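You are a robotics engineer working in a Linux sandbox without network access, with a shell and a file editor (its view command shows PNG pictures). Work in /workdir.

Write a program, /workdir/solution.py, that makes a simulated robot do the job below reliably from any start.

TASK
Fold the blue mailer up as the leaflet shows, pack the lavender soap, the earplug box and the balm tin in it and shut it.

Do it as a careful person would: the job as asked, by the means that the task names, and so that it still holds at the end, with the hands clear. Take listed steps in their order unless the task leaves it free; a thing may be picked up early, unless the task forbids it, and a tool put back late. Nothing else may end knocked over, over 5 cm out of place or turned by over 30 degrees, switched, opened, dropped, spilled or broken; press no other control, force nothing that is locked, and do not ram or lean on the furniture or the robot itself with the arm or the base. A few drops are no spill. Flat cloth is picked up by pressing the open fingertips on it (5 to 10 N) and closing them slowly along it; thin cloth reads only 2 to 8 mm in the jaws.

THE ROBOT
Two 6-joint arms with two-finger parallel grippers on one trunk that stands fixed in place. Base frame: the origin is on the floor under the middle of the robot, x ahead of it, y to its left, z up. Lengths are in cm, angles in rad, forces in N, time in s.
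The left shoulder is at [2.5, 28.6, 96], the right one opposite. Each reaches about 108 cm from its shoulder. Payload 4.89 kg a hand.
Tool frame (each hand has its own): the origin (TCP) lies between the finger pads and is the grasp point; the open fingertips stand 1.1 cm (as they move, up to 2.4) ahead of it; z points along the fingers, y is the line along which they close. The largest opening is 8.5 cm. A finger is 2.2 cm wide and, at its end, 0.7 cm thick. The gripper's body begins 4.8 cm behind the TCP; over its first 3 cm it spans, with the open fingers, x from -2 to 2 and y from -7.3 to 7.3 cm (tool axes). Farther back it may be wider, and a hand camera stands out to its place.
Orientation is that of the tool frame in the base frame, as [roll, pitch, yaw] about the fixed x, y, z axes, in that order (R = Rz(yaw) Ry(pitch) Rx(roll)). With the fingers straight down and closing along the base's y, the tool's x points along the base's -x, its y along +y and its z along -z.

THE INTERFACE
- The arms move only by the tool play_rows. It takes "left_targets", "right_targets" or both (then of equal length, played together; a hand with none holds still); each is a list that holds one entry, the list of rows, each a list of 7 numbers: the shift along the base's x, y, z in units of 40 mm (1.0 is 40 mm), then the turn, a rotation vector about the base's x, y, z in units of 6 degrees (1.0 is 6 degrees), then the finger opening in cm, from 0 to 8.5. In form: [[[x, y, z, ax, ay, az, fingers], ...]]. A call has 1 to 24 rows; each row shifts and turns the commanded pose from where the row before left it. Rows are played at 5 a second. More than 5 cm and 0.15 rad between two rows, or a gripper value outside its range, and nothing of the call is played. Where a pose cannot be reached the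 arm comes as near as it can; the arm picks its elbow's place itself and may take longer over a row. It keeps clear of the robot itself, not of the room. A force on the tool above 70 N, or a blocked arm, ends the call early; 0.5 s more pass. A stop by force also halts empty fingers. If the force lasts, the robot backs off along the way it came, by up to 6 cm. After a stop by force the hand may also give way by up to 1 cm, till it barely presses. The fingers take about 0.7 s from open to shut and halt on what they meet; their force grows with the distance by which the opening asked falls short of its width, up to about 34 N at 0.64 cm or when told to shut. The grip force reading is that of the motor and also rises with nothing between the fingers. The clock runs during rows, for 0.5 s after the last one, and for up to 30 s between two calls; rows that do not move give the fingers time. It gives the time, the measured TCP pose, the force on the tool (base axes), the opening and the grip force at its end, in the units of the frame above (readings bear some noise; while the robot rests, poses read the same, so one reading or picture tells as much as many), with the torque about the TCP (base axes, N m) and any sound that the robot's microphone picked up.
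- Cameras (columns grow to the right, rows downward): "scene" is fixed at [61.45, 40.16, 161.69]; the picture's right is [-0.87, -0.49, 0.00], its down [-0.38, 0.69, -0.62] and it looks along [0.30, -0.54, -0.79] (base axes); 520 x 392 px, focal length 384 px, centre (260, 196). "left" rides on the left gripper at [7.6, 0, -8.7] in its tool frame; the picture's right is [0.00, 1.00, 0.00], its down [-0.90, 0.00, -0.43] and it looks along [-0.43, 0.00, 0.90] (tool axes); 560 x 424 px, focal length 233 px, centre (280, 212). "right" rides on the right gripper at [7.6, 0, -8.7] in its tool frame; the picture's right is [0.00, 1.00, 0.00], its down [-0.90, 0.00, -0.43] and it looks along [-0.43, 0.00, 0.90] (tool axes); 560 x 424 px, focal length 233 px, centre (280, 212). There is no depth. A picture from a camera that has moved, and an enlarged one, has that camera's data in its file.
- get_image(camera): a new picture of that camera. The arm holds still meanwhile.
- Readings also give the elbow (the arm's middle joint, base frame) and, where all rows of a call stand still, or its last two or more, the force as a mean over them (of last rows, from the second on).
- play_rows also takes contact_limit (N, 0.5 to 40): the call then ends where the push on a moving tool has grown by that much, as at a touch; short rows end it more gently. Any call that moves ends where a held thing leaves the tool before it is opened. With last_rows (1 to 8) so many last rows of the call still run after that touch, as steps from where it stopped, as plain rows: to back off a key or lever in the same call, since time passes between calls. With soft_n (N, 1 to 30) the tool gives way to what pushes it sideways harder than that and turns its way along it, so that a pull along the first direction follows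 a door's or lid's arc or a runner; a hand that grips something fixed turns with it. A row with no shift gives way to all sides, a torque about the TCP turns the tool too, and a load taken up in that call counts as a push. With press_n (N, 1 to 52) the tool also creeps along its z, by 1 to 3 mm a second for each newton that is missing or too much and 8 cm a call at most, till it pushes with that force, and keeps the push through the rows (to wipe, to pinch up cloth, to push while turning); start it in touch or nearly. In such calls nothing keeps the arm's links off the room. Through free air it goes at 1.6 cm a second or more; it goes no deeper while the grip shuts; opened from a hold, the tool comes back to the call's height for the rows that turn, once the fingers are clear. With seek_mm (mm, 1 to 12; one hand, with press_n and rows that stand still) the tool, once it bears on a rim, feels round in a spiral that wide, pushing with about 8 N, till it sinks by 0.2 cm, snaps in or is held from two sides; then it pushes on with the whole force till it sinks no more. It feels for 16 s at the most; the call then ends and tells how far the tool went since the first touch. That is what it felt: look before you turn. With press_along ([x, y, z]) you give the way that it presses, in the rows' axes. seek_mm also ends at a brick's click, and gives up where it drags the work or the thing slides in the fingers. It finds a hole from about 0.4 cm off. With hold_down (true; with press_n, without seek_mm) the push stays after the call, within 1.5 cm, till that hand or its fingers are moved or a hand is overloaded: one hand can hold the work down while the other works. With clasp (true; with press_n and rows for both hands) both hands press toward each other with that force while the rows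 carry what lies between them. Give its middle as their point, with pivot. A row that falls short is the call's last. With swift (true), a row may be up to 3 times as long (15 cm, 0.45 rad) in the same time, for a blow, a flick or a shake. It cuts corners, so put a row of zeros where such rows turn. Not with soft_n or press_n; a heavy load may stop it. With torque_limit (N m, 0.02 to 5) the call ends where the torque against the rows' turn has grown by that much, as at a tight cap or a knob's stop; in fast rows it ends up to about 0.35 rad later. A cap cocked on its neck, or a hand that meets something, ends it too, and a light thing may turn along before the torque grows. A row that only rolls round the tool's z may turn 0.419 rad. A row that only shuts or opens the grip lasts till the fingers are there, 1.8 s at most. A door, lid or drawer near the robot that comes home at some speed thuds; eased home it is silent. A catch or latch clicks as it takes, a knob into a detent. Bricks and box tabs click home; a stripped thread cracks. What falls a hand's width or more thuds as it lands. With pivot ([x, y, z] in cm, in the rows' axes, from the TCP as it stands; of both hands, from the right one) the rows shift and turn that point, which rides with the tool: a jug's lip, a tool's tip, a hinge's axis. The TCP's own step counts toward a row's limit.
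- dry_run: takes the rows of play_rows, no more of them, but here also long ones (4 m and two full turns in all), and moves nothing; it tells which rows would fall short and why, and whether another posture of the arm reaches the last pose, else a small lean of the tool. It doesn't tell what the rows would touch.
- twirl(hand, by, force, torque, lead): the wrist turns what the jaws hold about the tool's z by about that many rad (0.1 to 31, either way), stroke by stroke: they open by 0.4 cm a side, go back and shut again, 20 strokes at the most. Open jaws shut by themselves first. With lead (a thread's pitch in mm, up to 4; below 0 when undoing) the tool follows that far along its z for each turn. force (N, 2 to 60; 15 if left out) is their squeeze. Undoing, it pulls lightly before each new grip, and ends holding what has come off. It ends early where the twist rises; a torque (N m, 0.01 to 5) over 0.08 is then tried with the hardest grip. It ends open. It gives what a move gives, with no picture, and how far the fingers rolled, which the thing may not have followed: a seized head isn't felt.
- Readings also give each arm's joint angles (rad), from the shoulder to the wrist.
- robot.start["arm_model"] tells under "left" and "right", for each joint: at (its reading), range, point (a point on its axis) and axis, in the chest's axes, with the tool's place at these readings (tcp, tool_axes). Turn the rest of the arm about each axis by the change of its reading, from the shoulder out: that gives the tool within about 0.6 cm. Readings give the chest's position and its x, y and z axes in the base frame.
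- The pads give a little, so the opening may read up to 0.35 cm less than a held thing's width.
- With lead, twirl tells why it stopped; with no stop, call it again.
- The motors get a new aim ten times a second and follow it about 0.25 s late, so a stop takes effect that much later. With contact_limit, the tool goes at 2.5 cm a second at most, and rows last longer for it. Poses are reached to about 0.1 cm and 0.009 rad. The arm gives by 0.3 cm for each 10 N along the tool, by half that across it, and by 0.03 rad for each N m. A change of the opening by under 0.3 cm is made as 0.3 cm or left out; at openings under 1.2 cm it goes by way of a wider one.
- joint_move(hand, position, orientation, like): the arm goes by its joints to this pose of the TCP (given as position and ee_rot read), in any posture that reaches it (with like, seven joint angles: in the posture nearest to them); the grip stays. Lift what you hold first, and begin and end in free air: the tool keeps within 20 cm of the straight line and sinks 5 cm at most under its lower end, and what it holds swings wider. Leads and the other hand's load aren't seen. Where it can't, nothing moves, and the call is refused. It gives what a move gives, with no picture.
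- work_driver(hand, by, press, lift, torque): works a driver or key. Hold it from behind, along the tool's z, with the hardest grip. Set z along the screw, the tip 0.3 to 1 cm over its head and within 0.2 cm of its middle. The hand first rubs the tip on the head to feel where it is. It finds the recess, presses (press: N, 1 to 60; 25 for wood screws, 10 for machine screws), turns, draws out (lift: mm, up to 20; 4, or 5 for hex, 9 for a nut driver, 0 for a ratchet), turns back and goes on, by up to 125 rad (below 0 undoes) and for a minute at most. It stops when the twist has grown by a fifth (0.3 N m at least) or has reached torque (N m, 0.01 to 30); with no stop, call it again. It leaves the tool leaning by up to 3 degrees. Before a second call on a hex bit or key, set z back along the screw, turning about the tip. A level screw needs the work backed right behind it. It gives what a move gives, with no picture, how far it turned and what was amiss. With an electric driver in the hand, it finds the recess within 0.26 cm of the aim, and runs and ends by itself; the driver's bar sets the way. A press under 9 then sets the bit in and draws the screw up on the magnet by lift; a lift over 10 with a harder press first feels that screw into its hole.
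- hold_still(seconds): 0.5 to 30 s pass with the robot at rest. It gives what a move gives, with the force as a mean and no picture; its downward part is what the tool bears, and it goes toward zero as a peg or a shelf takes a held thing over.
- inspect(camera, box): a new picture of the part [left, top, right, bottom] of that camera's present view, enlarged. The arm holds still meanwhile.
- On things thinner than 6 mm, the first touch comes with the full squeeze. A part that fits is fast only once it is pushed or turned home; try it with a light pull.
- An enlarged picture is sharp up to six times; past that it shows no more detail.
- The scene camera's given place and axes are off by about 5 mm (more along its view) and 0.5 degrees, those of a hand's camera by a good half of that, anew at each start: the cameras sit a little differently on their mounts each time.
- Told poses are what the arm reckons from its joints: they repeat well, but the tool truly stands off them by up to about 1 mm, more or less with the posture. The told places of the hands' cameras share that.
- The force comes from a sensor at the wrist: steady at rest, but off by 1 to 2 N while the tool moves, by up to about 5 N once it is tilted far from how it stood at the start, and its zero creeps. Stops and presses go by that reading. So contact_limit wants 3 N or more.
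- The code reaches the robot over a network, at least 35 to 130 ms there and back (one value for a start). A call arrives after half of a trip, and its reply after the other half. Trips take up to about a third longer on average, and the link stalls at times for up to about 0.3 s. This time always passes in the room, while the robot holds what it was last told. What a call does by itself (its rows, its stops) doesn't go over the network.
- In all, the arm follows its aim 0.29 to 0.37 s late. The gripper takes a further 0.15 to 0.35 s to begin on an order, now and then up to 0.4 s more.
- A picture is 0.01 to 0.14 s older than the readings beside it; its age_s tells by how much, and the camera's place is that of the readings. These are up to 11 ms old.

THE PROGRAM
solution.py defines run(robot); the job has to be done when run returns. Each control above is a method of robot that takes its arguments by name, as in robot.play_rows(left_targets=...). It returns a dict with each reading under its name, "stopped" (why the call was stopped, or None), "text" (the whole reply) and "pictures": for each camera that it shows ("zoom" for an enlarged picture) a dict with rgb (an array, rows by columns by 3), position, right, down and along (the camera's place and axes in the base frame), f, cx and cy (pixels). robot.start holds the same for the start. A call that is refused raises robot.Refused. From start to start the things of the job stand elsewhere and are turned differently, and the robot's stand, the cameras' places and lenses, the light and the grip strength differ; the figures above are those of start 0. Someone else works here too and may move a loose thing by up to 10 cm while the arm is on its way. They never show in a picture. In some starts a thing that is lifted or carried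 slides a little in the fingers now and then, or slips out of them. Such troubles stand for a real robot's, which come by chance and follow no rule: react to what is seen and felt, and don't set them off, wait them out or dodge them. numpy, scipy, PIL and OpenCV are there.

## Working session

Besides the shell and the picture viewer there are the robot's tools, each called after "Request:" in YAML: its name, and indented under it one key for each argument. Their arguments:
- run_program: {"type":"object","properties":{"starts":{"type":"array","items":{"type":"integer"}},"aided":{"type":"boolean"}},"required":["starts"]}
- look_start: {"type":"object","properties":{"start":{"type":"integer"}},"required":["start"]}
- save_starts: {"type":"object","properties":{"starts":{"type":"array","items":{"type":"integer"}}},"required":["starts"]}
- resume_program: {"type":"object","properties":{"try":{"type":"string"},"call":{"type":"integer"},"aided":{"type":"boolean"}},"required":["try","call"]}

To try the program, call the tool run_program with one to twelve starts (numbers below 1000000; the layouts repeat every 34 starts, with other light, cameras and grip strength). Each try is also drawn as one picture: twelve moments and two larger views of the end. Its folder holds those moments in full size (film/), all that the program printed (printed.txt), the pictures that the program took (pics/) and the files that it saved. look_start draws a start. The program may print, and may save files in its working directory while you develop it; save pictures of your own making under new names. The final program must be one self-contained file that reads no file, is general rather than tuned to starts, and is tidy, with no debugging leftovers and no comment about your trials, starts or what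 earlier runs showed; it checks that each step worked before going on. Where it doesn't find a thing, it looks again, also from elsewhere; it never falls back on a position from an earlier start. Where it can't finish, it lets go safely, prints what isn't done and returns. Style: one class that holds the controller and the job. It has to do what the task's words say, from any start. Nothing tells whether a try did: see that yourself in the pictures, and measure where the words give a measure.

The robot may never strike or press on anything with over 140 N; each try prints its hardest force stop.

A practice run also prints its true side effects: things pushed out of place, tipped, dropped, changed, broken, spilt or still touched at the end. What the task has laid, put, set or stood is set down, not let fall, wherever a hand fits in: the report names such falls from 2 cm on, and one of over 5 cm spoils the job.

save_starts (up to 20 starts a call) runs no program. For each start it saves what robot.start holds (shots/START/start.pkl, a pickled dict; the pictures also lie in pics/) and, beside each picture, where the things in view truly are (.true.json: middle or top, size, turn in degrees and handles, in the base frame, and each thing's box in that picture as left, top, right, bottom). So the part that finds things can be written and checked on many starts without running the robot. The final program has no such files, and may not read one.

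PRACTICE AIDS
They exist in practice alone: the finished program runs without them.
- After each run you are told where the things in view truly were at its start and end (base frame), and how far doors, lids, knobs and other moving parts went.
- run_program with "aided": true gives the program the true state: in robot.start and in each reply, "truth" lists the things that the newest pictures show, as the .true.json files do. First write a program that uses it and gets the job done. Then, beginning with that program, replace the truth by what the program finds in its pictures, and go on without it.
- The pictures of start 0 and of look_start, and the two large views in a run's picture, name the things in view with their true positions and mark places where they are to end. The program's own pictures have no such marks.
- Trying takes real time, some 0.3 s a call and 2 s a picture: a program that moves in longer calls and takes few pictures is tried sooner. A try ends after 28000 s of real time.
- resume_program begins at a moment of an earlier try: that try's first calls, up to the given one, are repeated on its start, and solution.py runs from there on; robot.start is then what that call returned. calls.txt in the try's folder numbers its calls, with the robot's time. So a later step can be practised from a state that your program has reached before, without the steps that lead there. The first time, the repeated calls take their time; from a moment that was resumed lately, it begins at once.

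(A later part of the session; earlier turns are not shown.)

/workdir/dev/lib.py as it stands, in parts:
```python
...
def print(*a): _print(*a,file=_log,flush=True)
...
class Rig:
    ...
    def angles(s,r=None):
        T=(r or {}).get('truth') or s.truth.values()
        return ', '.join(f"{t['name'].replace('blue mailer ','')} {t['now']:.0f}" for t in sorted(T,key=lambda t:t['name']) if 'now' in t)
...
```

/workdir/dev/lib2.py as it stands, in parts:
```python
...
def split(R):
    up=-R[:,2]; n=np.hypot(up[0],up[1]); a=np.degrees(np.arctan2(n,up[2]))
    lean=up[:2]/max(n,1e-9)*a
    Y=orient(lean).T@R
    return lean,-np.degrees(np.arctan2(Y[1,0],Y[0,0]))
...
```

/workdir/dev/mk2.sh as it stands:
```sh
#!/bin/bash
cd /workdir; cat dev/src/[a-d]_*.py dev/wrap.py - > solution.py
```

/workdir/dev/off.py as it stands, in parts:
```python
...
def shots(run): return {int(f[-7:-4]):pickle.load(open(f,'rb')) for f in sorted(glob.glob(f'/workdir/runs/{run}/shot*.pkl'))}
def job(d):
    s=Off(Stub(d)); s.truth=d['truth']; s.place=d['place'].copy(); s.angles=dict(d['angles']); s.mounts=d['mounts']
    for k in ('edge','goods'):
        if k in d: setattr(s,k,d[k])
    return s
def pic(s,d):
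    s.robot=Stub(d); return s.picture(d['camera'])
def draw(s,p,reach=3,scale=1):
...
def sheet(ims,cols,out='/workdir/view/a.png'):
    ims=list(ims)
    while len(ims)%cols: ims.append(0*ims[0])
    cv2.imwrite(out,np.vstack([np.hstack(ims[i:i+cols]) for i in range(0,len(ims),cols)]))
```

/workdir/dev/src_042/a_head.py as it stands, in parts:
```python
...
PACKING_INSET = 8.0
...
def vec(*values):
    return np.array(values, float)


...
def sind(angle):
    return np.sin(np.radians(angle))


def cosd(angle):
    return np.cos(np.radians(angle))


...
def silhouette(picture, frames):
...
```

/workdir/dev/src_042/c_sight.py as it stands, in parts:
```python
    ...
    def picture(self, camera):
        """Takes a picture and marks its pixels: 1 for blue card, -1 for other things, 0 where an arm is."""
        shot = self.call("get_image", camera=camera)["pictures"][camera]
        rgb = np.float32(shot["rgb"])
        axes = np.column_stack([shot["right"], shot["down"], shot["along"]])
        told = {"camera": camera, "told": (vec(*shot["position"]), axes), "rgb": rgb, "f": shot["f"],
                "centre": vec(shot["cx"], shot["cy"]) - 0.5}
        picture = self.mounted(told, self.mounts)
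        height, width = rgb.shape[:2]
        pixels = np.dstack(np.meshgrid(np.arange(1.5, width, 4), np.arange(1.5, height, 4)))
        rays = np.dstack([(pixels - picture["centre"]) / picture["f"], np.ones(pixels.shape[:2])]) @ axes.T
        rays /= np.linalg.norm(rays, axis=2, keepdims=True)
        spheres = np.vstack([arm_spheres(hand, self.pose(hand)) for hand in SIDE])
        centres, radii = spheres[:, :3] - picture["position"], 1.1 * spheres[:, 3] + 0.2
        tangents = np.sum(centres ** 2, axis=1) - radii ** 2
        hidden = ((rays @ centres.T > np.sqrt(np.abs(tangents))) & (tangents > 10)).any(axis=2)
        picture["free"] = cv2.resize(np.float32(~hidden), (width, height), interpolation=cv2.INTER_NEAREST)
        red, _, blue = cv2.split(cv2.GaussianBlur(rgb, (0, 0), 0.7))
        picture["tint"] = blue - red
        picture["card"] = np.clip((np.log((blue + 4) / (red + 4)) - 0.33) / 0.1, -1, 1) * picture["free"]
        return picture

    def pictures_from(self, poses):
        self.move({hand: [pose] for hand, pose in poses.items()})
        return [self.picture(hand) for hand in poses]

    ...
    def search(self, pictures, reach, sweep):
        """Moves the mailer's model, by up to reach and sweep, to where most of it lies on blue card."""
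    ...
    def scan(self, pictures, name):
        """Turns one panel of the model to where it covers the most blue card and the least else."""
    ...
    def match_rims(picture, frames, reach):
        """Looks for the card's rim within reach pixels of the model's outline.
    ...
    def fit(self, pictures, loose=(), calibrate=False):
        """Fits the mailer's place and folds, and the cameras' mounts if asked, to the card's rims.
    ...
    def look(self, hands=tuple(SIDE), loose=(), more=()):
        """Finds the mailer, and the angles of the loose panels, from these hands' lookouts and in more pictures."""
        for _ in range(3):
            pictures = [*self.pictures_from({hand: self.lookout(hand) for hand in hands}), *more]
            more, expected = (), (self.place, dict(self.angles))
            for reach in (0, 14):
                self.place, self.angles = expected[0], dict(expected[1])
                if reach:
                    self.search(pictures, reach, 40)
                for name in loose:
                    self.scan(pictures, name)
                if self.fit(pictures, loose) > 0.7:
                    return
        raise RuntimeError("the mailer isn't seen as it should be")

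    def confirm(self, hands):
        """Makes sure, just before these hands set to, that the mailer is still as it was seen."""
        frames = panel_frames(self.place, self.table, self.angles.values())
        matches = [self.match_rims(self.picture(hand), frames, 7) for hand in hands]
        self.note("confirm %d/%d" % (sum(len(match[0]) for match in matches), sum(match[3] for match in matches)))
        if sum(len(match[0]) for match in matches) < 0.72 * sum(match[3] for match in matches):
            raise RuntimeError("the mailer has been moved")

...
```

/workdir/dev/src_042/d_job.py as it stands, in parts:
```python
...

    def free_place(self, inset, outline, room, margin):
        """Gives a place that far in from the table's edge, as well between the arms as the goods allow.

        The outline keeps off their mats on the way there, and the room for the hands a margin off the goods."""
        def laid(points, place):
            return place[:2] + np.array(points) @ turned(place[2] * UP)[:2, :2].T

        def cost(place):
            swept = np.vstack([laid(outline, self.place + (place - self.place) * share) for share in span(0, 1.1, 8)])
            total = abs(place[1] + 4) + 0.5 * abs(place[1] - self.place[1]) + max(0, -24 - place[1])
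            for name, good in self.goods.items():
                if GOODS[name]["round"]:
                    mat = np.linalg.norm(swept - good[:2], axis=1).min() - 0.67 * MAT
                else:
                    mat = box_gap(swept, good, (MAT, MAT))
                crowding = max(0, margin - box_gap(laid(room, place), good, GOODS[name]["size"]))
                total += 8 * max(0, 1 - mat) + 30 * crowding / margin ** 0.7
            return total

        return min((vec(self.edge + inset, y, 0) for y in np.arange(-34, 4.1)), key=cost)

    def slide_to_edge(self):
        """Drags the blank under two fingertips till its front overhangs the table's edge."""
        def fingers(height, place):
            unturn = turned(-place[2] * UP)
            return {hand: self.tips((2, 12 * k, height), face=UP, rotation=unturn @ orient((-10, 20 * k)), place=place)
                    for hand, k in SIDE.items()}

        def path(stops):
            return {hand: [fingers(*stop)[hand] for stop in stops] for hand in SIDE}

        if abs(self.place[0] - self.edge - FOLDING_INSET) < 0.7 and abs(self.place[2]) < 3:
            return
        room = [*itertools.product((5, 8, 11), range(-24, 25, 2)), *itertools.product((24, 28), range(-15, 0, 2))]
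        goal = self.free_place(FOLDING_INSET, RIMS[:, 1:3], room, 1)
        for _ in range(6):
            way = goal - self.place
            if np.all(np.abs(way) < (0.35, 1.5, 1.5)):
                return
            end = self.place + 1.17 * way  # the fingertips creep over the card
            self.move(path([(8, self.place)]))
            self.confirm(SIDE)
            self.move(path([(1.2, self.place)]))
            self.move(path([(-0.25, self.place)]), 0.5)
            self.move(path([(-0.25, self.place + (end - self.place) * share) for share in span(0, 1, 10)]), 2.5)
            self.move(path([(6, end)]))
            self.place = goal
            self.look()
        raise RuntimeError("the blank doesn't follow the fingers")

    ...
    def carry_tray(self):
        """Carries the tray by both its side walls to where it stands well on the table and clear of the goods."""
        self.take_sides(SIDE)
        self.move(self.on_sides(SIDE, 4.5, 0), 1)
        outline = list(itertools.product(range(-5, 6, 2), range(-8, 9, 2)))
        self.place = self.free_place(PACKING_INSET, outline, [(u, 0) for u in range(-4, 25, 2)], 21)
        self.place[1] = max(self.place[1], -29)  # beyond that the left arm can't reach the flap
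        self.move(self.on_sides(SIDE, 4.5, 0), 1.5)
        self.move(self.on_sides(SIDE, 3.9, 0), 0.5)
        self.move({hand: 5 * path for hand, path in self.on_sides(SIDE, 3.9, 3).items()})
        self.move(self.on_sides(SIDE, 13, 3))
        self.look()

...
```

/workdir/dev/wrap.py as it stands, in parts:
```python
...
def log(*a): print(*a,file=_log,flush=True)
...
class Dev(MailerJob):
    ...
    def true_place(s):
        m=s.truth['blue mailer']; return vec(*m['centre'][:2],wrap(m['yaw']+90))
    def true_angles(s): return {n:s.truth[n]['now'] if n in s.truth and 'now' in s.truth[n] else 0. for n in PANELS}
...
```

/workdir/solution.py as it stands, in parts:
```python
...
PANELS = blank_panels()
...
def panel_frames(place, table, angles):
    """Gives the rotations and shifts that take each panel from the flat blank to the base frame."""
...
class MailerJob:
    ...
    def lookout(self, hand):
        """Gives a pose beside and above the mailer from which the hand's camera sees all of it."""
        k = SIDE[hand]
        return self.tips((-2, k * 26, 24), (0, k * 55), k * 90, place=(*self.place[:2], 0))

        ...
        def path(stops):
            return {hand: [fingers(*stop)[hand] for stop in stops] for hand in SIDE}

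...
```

View /workdir/view/a.png

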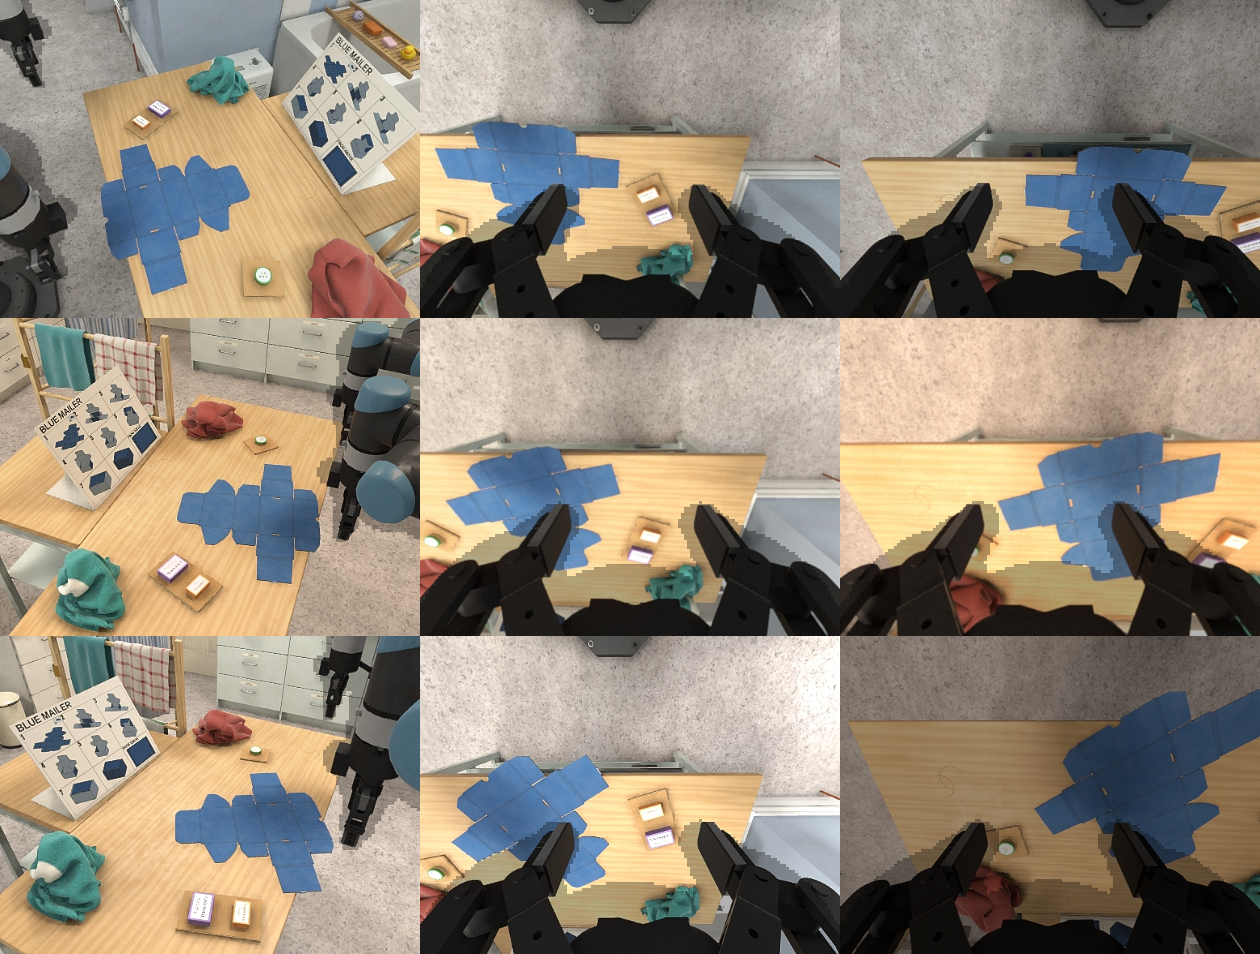

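```bash
cd /workdir && python3 - <<'E'
import re
p='dev/src/c_sight.py'; s=open(p).read()
old=s[s.index("        red, _, blue = cv2.split(cv2.GaussianBlur(rgb, (0, 0), 0.7))\n        picture[\"tint\"]"):s.index("        return picture\n\n    def pictures_from")]
new='''        red, green, blue = cv2.split(cv2.GaussianBlur(rgb, (0, 0), 0.7))
        blueness = np.log((blue + 4) / (red + 4))
        black = (picture["free"] == 0) & (green > 12) & (green < 70)  # the arms' own parts show the colour cast
        cast = np.median(blueness[black]) if black.sum() > 500 else 0
        picture["tint"] = blue - red
        picture["card"] = np.clip((blueness - cast - 0.42) / 0.1, -1, 1) * picture["free"]
'''
s=s.replace(old,new)
old=s[s.index("        for _ in range(3):\n            pictures = [*self.pictures_from({hand: self.lookout"):s.index("        raise RuntimeError(\"the mailer isn't seen as it should be\")")]
new='''        for _ in range(3):
            pictures = [*self.pictures_from({hand: self.lookout(hand) for hand in hands}), *more]
            more, expected = (), (self.place, dict(self.angles))
            guesses = [(0.4, *expected)]
            for reach in (0, 14):
                self.place, self.angles = expected[0], dict(expected[1])
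                if reach:
                    self.search(pictures, reach, 40)
                for name in loose:
                    self.scan(pictures, name)
                share = self.fit(pictures, loose)
                if share > 0.7:
                    return
                guesses.append((share, self.place, self.angles))
            _, self.place, self.angles = max(guesses, key=lambda guess: guess[0])
'''
s=s.replace(old,new)
open(p,'w').write(s)
E
echo 'def run(robot): Dev(robot).go()' | dev/mk2.sh
cat > /tmp/shares.py <<'E'
import sys; sys.path.insert(0,'/workdir/dev')
from off import *
runs=[os.path.basename(r) for r in sorted(glob.glob('/workdir/runs/04[12]*'))]
for run in runs:
    D=shots(run); out=[]
    for k,d in D.items():
        if d['camera']=='scene' or k<14 or 'blue mailer' not in d['truth']: continue
        s=job(d); P=pic(s,d); s.place=s.true_place(); A=s.true_angles()
        fr=S.panel_frames(s.place,74,[A[n] if abs(s.angles[n])>0 else 0 for n in PANELS])
        m=s.match_rims(P,fr,3)
        if m[3]>40: out.append(len(m[0])/m[3])
    print(run,len(out),np.round(np.percentile(out,[0,5,15,50]),2))
E
python3 /tmp/shares.py; cp solution.py /tmp/new.py; cat dev/src_042/[a-d]_*.py dev/wrap.py > solution.py; echo old; python3 /tmp/shares.py; cp /tmp/new.py solution.py
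```

```text
041_start11 46 [0.05 0.05 0.07 0.79]
041_start15 72 [0.58 0.63 0.83 0.94]
041_start29 34 [0.01 0.3  0.63 0.92]
041_start7 47 [0.61 0.79 0.86 0.94]
042_start0 48 [0.66 0.75 0.89 0.94]
042_start25 49 [0.42 0.71 0.84 0.94]
042_start3 49 [0.71 0.79 0.9  0.95]
042_start45 45 [0.63 0.78 0.85 0.93]
042_start63 53 [0.73 0.79 0.88 0.96]
042_start9 48 [0.6  0.71 0.88 0.94]
old
041_start11 46 [0.05 0.05 0.07 0.81]
041_start15 72 [0.58 0.64 0.83 0.94]
041_start29 34 [0.01 0.3  0.63 0.92]
041_start7 47 [0.61 0.78 0.85 0.94]
042_start0 48 [0.67 0.77 0.89 0.95]
042_start25 49 [0.56 0.71 0.83 0.94]
042_start3 49 [0.76 0.83 0.93 0.96]
042_start45 45 [0.41 0.46 0.56 0.8 ]
042_start63 53 [0.72 0.79 0.88 0.95]
042_start9 48 [0.6  0.77 0.9  0.95]
```

```bash
cd /workdir && sed -i 's/runs\/04\[12\]\*/runs\/042*/' /tmp/shares.py && for o in 0.32 0.37; do sed "s/cast - 0.42/cast - $o/" /tmp/new.py > solution.py; echo $o; python3 /tmp/shares.py; done; cp /tmp/new.py solution.py
```

```text
0.32
042_start0 48 [0.69 0.82 0.91 0.96]
042_start25 49 [0.4  0.71 0.85 0.96]
042_start3 49 [0.76 0.81 0.92 0.95]
042_start45 45 [0.63 0.79 0.85 0.96]
042_start63 53 [0.78 0.84 0.91 0.97]
042_start9 48 [0.58 0.8  0.9  0.95]
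0.37
042_start0 48 [0.67 0.77 0.89 0.95]
042_start25 49 [0.4  0.71 0.85 0.95]
042_start3 49 [0.75 0.8  0.92 0.95]
042_start45 45 [0.63 0.79 0.85 0.94]
042_start63 53 [0.78 0.8  0.9  0.96]
042_start9 48 [0.6  0.77 0.89 0.95]
```

```bash
cd /workdir && sed -i 's/cast - 0.42/cast - 0.37/' dev/src/c_sight.py && echo 'def run(robot): Dev(robot).go()' | dev/mk2.sh && cat > /tmp/low.py <<'E'
import sys; sys.path.insert(0,'/workdir/dev')
from off import *
ims=[]
for run in ['042_start25','042_start9','042_start45']:
    D=shots(run); out=[]
    for k,d in D.items():
        if d['camera']=='scene' or k<14 or 'blue mailer' not in d['truth']: continue
        s=job(d); P=pic(s,d); s.place=s.true_place(); A=s.true_angles()
        s.angles={n:A[n] if abs(s.angles[n])>0 else 0 for n in PANELS}
        fr=S.panel_frames(s.place,74,s.angles.values())
        m=s.match_rims(P,fr,3)
        if m[3]>40: out.append((len(m[0])/m[3],k,draw(s,P),P['card']))
    out.sort(key=lambda o:o[0])
    print(run,[(round(o[0],2),o[1]) for o in out[:4]])
    ims+=[out[0][2],cv2.cvtColor(np.uint8(127+127*out[0][3]),cv2.COLOR_GRAY2BGR)]
sheet([cv2.resize(i,None,fx=.8,fy=.8) for i in ims[::2]+ims[1::2]],3)
E
python3 /tmp/low.py
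```

```text
042_start25 [(np.float64(0.4), 245), (np.float64(0.65), 257), (np.float64(0.67), 218), (np.float64(0.77), 121)]
042_start9 [(np.float64(0.6), 218), (np.float64(0.69), 143), (np.float64(0.76), 257), (np.float64(0.79), 121)]
042_start45 [(np.float64(0.63), 61), (np.float64(0.74), 14), (np.float64(0.78), 34), (np.float64(0.81), 112)]
```

View /workdir/view/a.png

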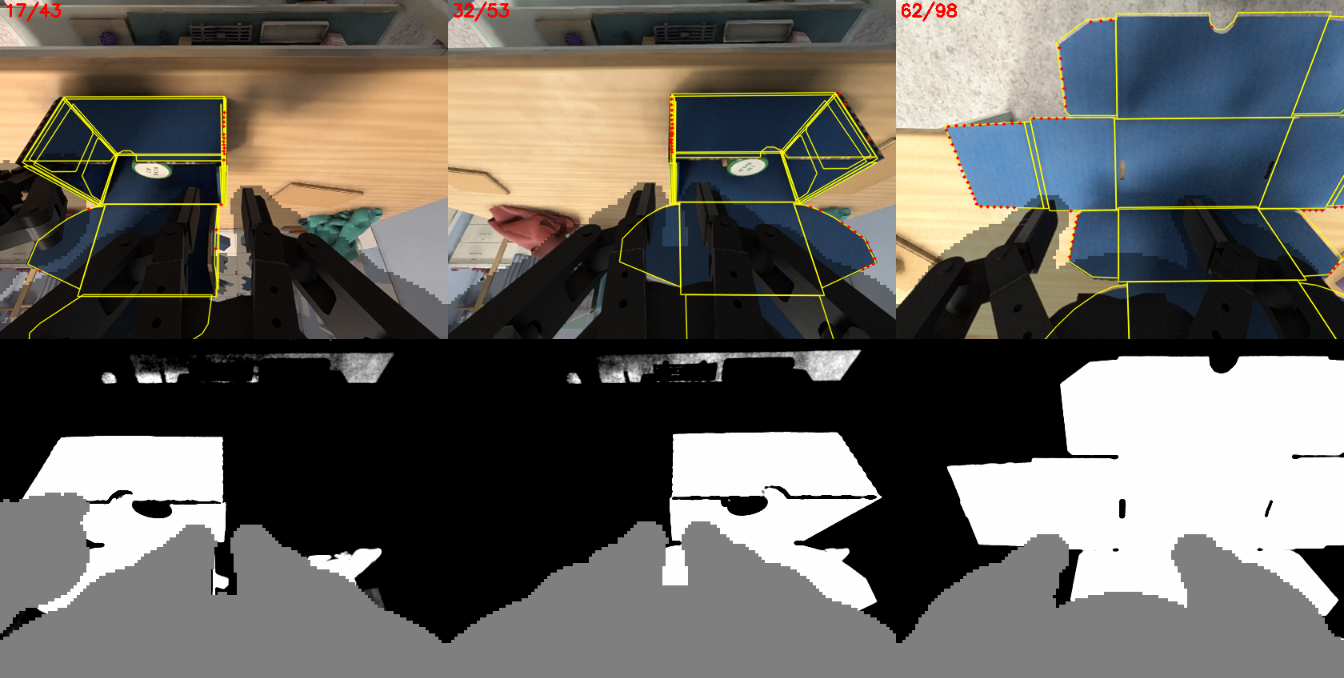

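```bash
cd /workdir && cat > /tmp/conf.py <<'E'
import sys,re; sys.path.insert(0,'/workdir/dev')
from off import *
def band(P,fr):
    m=S.silhouette(P,fr)
    inner=(cv2.erode(m,np.ones((9,9)))>0)&(cv2.erode(m,np.ones((17,17)))==0)&(P['free']>0)
    return np.sum(P['card'][inner]>0),inner.sum()
rows={}
for run in [os.path.basename(r) for r in sorted(glob.glob('/workdir/runs/042*'))]:
    D=shots(run); i=0
    for l in open(f'/workdir/runs/{run}/log.txt'):
        m=re.match(r'#(\d+) t=\d+ confirm (\d+)/(\d+)',l)
        if not m: continue
        k=int(m[1]); ks=[j for j in (k-1,k) if j in D]
        s=job(D[k]); P=[pic(s,D[j]) for j in ks]
        def sc(dx):
            fr=S.panel_frames(s.place+dx,74,s.angles.values())
            M=[s.match_rims(p,fr,7) for p in P]; B=[band(p,fr) for p in P]
            return sum(len(a[0]) for a in M)/max(1,sum(a[3] for a in M)), sum(b[0] for b in B)/max(1,sum(b[1] for b in B))
        z=sc(0); o=[np.max([sc(r*vec(cosd(a),sind(a),0)) for a in range(0,360,45)],axis=0) for r in (1,2)]
        print(run[4:],k,len(ks),f'rims {z[0]:.2f} 1cm {o[0][0]:.2f} 2cm {o[1][0]:.2f} | band {z[1]:.3f} 1cm {o[0][1]:.2f} 2cm {o[1][1]:.2f}')
E
python3 /tmp/conf.py
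```

```text
start0 15 2 rims 0.99 1cm 0.72 2cm 0.56 | band 0.999 1cm 0.89 2cm 0.80
start0 25 2 rims 1.00 1cm 0.82 2cm 0.53 | band 1.000 1cm 0.87 2cm 0.82
start0 35 2 rims 0.99 1cm 0.88 2cm 0.66 | band 0.999 1cm 0.93 2cm 0.84
start0 51 2 rims 1.00 1cm 0.71 2cm 0.58 | band 0.997 1cm 0.93 2cm 0.90
start0 64 1 rims 0.85 1cm 0.70 2cm 0.42 | band 0.719 1cm 0.88 2cm 0.78
start0 218 1 rims 0.94 1cm 0.86 2cm 0.69 | band 0.986 1cm 0.99 2cm 0.98
start0 245 1 rims 0.83 1cm 1.00 2cm 0.64 | band 0.883 1cm 0.98 2cm 0.96
start0 267 1 rims 1.00 1cm 0.88 2cm 0.70 | band 1.000 1cm 0.99 2cm 0.96
start25 15 2 rims 1.00 1cm 0.81 2cm 0.52 | band 0.996 1cm 0.88 2cm 0.82
start25 25 2 rims 1.00 1cm 0.82 2cm 0.57 | band 0.996 1cm 0.88 2cm 0.81
start25 35 2 rims 0.99 1cm 0.89 2cm 0.65 | band 1.000 1cm 0.92 2cm 0.82
start25 51 2 rims 1.00 1cm 0.72 2cm 0.56 | band 0.998 1cm 0.94 2cm 0.91
start25 64 1 rims 0.99 1cm 0.74 2cm 0.62 | band 0.952 1cm 0.91 2cm 0.79
start25 218 1 rims 0.94 1cm 0.60 2cm 0.57 | band 0.990 1cm 0.99 2cm 0.99
start25 245 1 rims 0.94 1cm 0.83 2cm 0.53 | band 0.854 1cm 0.91 2cm 0.95
start25 267 1 rims 0.98 1cm 0.85 2cm 0.63 | band 1.000 1cm 1.00 2cm 0.97
start3 15 2 rims 1.00 1cm 0.78 2cm 0.45 | band 1.000 1cm 0.86 2cm 0.78
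start3 25 2 rims 1.00 1cm 0.80 2cm 0.52 | band 0.999 1cm 0.89 2cm 0.81
start3 35 2 rims 0.99 1cm 0.87 2cm 0.66 | band 1.000 1cm 0.93 2cm 0.82
start3 51 2 rims 1.00 1cm 0.73 2cm 0.58 | band 0.998 1cm 0.92 2cm 0.88
start3 64 1 rims 0.94 1cm 0.69 2cm 0.54 | band 0.726 1cm 0.86 2cm 0.78
start3 217 1 rims 0.96 1cm 0.88 2cm 0.56 | band 0.988 1cm 0.99 2cm 0.98
start3 244 1 rims 0.82 1cm 1.00 2cm 0.55 | band 0.876 1cm 0.97 2cm 0.94
start3 266 1 rims 1.00 1cm 0.86 2cm 0.79 | band 1.000 1cm 0.99 2cm 0.96
start45 15 2 rims 0.97 1cm 0.70 2cm 0.53 | band 1.000 1cm 0.89 2cm 0.80
start45 25 2 rims 1.00 1cm 0.73 2cm 0.48 | band 0.998 1cm 0.88 2cm 0.81
start45 35 2 rims 1.00 1cm 0.81 2cm 0.56 | band 1.000 1cm 0.87 2cm 0.83
start45 45 2 rims 0.97 1cm 0.87 2cm 0.65 | band 1.000 1cm 0.94 2cm 0.88
start45 61 2 rims 1.00 1cm 0.79 2cm 0.60 | band 0.997 1cm 0.94 2cm 0.91
start45 74 1 rims 0.96 1cm 0.72 2cm 0.53 | band 0.893 1cm 0.82 2cm 0.78
start45 144 1 rims 0.96 1cm 0.69 2cm 0.50 | band 0.974 1cm 0.96 2cm 0.83
start45 166 1 rims 0.93 1cm 0.77 2cm 0.67 | band 0.989 1cm 0.96 2cm 0.83
start63 15 2 rims 0.99 1cm 0.78 2cm 0.40 | band 1.000 1cm 0.87 2cm 0.76
start63 25 2 rims 0.99 1cm 0.81 2cm 0.53 | band 0.999 1cm 0.88 2cm 0.82
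start63 35 2 rims 1.00 1cm 0.81 2cm 0.55 | band 0.999 1cm 0.87 2cm 0.82
start63 45 2 rims 0.99 1cm 0.89 2cm 0.65 | band 1.000 1cm 0.94 2cm 0.86
start63 61 2 rims 1.00 1cm 0.72 2cm 0.59 | band 0.994 1cm 0.93 2cm 0.89
start63 74 1 rims 0.89 1cm 0.72 2cm 0.48 | band 0.706 1cm 0.88 2cm 0.80
start63 227 1 rims 0.96 1cm 0.83 2cm 0.64 | band 0.983 1cm 0.99 2cm 0.97
start63 254 1 rims 0.84 1cm 0.93 2cm 0.62 | band 0.881 1cm 0.97 2cm 0.94
start63 276 1 rims 1.00 1cm 0.92 2cm 0.69 | band 1.000 1cm 1.00 2cm 1.00
start9 15 2 rims 1.00 1cm 0.77 2cm 0.45 | band 1.000 1cm 0.88 2cm 0.80
start9 25 2 rims 1.00 1cm 0.80 2cm 0.59 | band 0.999 1cm 0.88 2cm 0.82
start9 35 2 rims 0.99 1cm 0.89 2cm 0.66 | band 1.000 1cm 0.93 2cm 0.83
start9 51 2 rims 1.00 1cm 0.74 2cm 0.57 | band 0.994 1cm 0.94 2cm 0.89
start9 64 1 rims 0.97 1cm 0.71 2cm 0.55 | band 0.711 1cm 0.85 2cm 0.77
start9 218 1 rims 0.96 1cm 0.86 2cm 0.65 | band 0.984 1cm 0.99 2cm 0.97
start9 245 1 rims 0.77 1cm 1.00 2cm 0.59 | band 0.884 1cm 0.95 2cm 0.97
start9 267 1 rims 0.93 1cm 0.86 2cm 0.63 | band 1.000 1cm 0.99 2cm 0.96
```

```bash
cd /workdir && python3 - <<'E'
p='dev/src/c_sight.py'; s=open(p).read()
s=s.replace("< 0.72 * sum(match[3]","< 0.68 * sum(match[3]")
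open(p,'w').write(s)
p='dev/src/d_job.py'; s=open(p).read()
s=s.replace("def free_place(self, inset, outline, room, margin):","def free_place(self, inset, outline, room, margin, rightmost):")
s=s.replace("for y in np.arange(-34, 4.1)), key=cost)","for y in np.arange(rightmost, 4.1)), key=cost)")
s=s.replace("RIMS[:, 1:3], room, 1)","RIMS[:, 1:3], room, margin=1, rightmost=-34)")
s=s.replace("""        self.place = self.free_place(PACKING_INSET, outline, [(u, 0) for u in range(-4, 25, 2)], 21)
        self.place[1] = max(self.place[1], -29)  # beyond that the left arm can't reach the flap
""","""        room = [(u, 0) for u in range(-4, 25, 2)]
        self.place = self.free_place(PACKING_INSET, outline, room, margin=21, rightmost=-29)
""")
open(p,'w').write(s)
E
echo 'def run(robot): Dev(robot).go()' | dev/mk2.sh; sed -n 1,60p dev/reach.py; ls view pics | head -40; ls runs | head -40 | tr '\n' ' '
```

```text
"""whole job against a robot that only follows the rows: reach, table, hand gap, goods clearance"""
import sys,os; sys.path.insert(0,'/workdir/dev')
os.makedirs('/tmp/fk',exist_ok=True); os.chdir('/tmp/fk')
from fake2 import *
import solution as S, traceback
class T(S.Dev):
    def picture(s,c): return None
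    def search(s,*a):
        if not hasattr(s,'found'): s.place=s.true_place(); s.found=1
    def fit(s,*a,**k): return 1
    def scan(s,*a): pass
    def mounted(s,p,m): return p
    def confirm(s,h): pass
    def note(s,*a): pass
    def call(s,c,**k): return S.MailerJob.call(s,c,**k)
    def find_edge(s,p): s.edge=s.E
    def find_good(s,name,*a,**k):
        t=s.truth[name]; return S.vec(*t['centre'][:2],S.wrap(t['yaw'],180))
    def holds_good(s,h): return True
    def grasp_for(s,n):
        g=super().grasp_for(n); s.info+=' %s%d/%d/%.0f@%.0f,%.0f'%(g['hand'][0],g['yaw'],g['lean'],g['width'],*(s.goods[n]-s.place)[:2]) if g else ' NONE'; return g
    def in_tray(s,n,h): super().in_tray(n,h); return True
    def bear_down(s,h,p): s.move({h:[p]},0.5)
    def grip(s,h,o):
        super().grip(h,o); s.reading[h+'_gripper_width']=0.7 if o==0 else o+0.4; return s.width(h)
    def take_wall(s,h):
        super().take_wall(h); s.reading[h+'_gripper_width']=0.9
    def roll_in(s,h):
        super().roll_in(h); s.reading[h+'_gripper_width']=0.9
    def tab(s,*a): s.clicks+=1
    def hold_ears(s):
        super().hold_ears(); s.reading['left_gripper_width']=0.3
    def check_clear(s,poses):
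        where=[f.name+':'+str(f.lineno) for f in traceback.extract_stack() if f.filename.endswith('solution.py') and f.name not in('pictures_from','push','look')][-2]
        try: super().check_clear(poses)
        except RuntimeError as e: s.err.setdefault((where,str(e)),0)
        if any(f.name in('pick','lay_in') for f in traceback.extract_stack()): return
        for h,p in poses.items():
            C=S.arm_spheres(h,p)
            for n,g in s.goods.items():
                d=np.hypot([S.box_gap(c[None,:2],g,S.GOODS[n]['size']) for c in C[:17]],np.maximum(C[:17,2]-76.7,0))-C[:17,3] if np.linalg.norm(p[0][:2]-g[:2])<25 and p[0][2]<86 else np.ones(1)
                if d.min()<0.3: s.err.setdefault((where,'near '+n),0)
    def free_place(s,inset,*a):
        g=super().free_place(inset,*a)
        if inset>5: s.info+=' pack %.0f'%g[1]; return g
        G=np.array([q[:2] for q in s.goods.values()])
        cl=lambda p:np.linalg.norm((p[:2]+S.RIMS[:,1:3]@S.turned(p[2]*S.UP)[:2,:2].T)[:,None]-G[None],axis=2).min()
        s.info='fold %.0f'%g[1]
        return g
EDGE=json.load(open('/workdir/dev/edges.json')) if os.path.exists('/workdir/dev/edges.json') else {}
if sys.argv[1:2]==['sweep']:
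  for a in sys.argv[2:]:
    E,y,*r=map(float,a.split(',')); s=T(Fake(4)); s.E=s.edge=E; s.err={}; s.info=''; s.place=S.vec(E+3.1,y,0); s.free_place=lambda i,*a:S.vec(E+i,y,0)
    for i,(_,step,_) in enumerate(s.steps()):
        if i==10: s.set_tray_right(); s.place+=r or 0; s.set_tray_right=lambda:0
        if i in(0,7,8,9): continue
        try: step()
        except RuntimeError as e: s.err['raised',str(e)]=0
    print(a,[f'{a} {b}' for a,b in s.err],flush=True)
  sys.exit()
pics:

view:
a.png
sheet0.png
sheet1.png
sheet2.png
003_start20 004_start20 005_start20 006_start20 007_start20 008_start20 009_start20 010_start20 011_start20 012_start20 013_start20 014_start20 015_start20 016_start20 017_start20 018_start20 019_start20 020_start20 021_start20 022_start20 023_start20 024_start20 025_start20 026_start20 027_start20 028_start20 029_start20 030_start20 031_start0 031_start11 031_start12 031_start21 031_start28 031_start29 031_start3 031_start9 032_start21 032_start4 033_start4 034_start4 
```

```bash
cd /workdir && sed -i 's/def free_place(s,inset,\*a):/def free_place(s,inset,*a,**k):/; s/g=super().free_place(inset,\*a)/g=super().free_place(inset,*a,**k)/; s/s.free_place=lambda i,\*a:/s.free_place=lambda i,*a,**k:/' dev/reach.py && ls runs/003_start20/pics runs/004_start20/pics 2>/dev/null | head -30; find runs -name '*zoom*.png' | head
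```

```text
runs/003_start20/pics:
000_left.json
000_left.png
000_right.json
000_right.png
000_scene.json
000_scene.png
001_zoom.json
001_zoom.png
003_left.json
003_left.png
004_scene.json
004_scene.png
005_zoom.json
005_zoom.png

runs/004_start20/pics:
000_left.json
000_left.png
000_right.json
000_right.png
000_scene.json
000_scene.png
004_left.json
004_left.png
005_zoom.json
005_zoom.png
007_left.json
007_left.png
008_zoom.json
runs/030_start20/pics/249_zoom.png
runs/030_start20/pics/255_zoom.png
runs/030_start20/pics/253_zoom.png
runs/030_start20/pics/267_zoom.png
runs/027_start20/pics/161_zoom.png
runs/005_start20/pics/012_zoom.png
runs/005_start20/pics/035_zoom.png
runs/013_start20/pics/057_zoom.png
runs/013_start20/pics/073_zoom.png
runs/013_start20/pics/036_zoom.png
```

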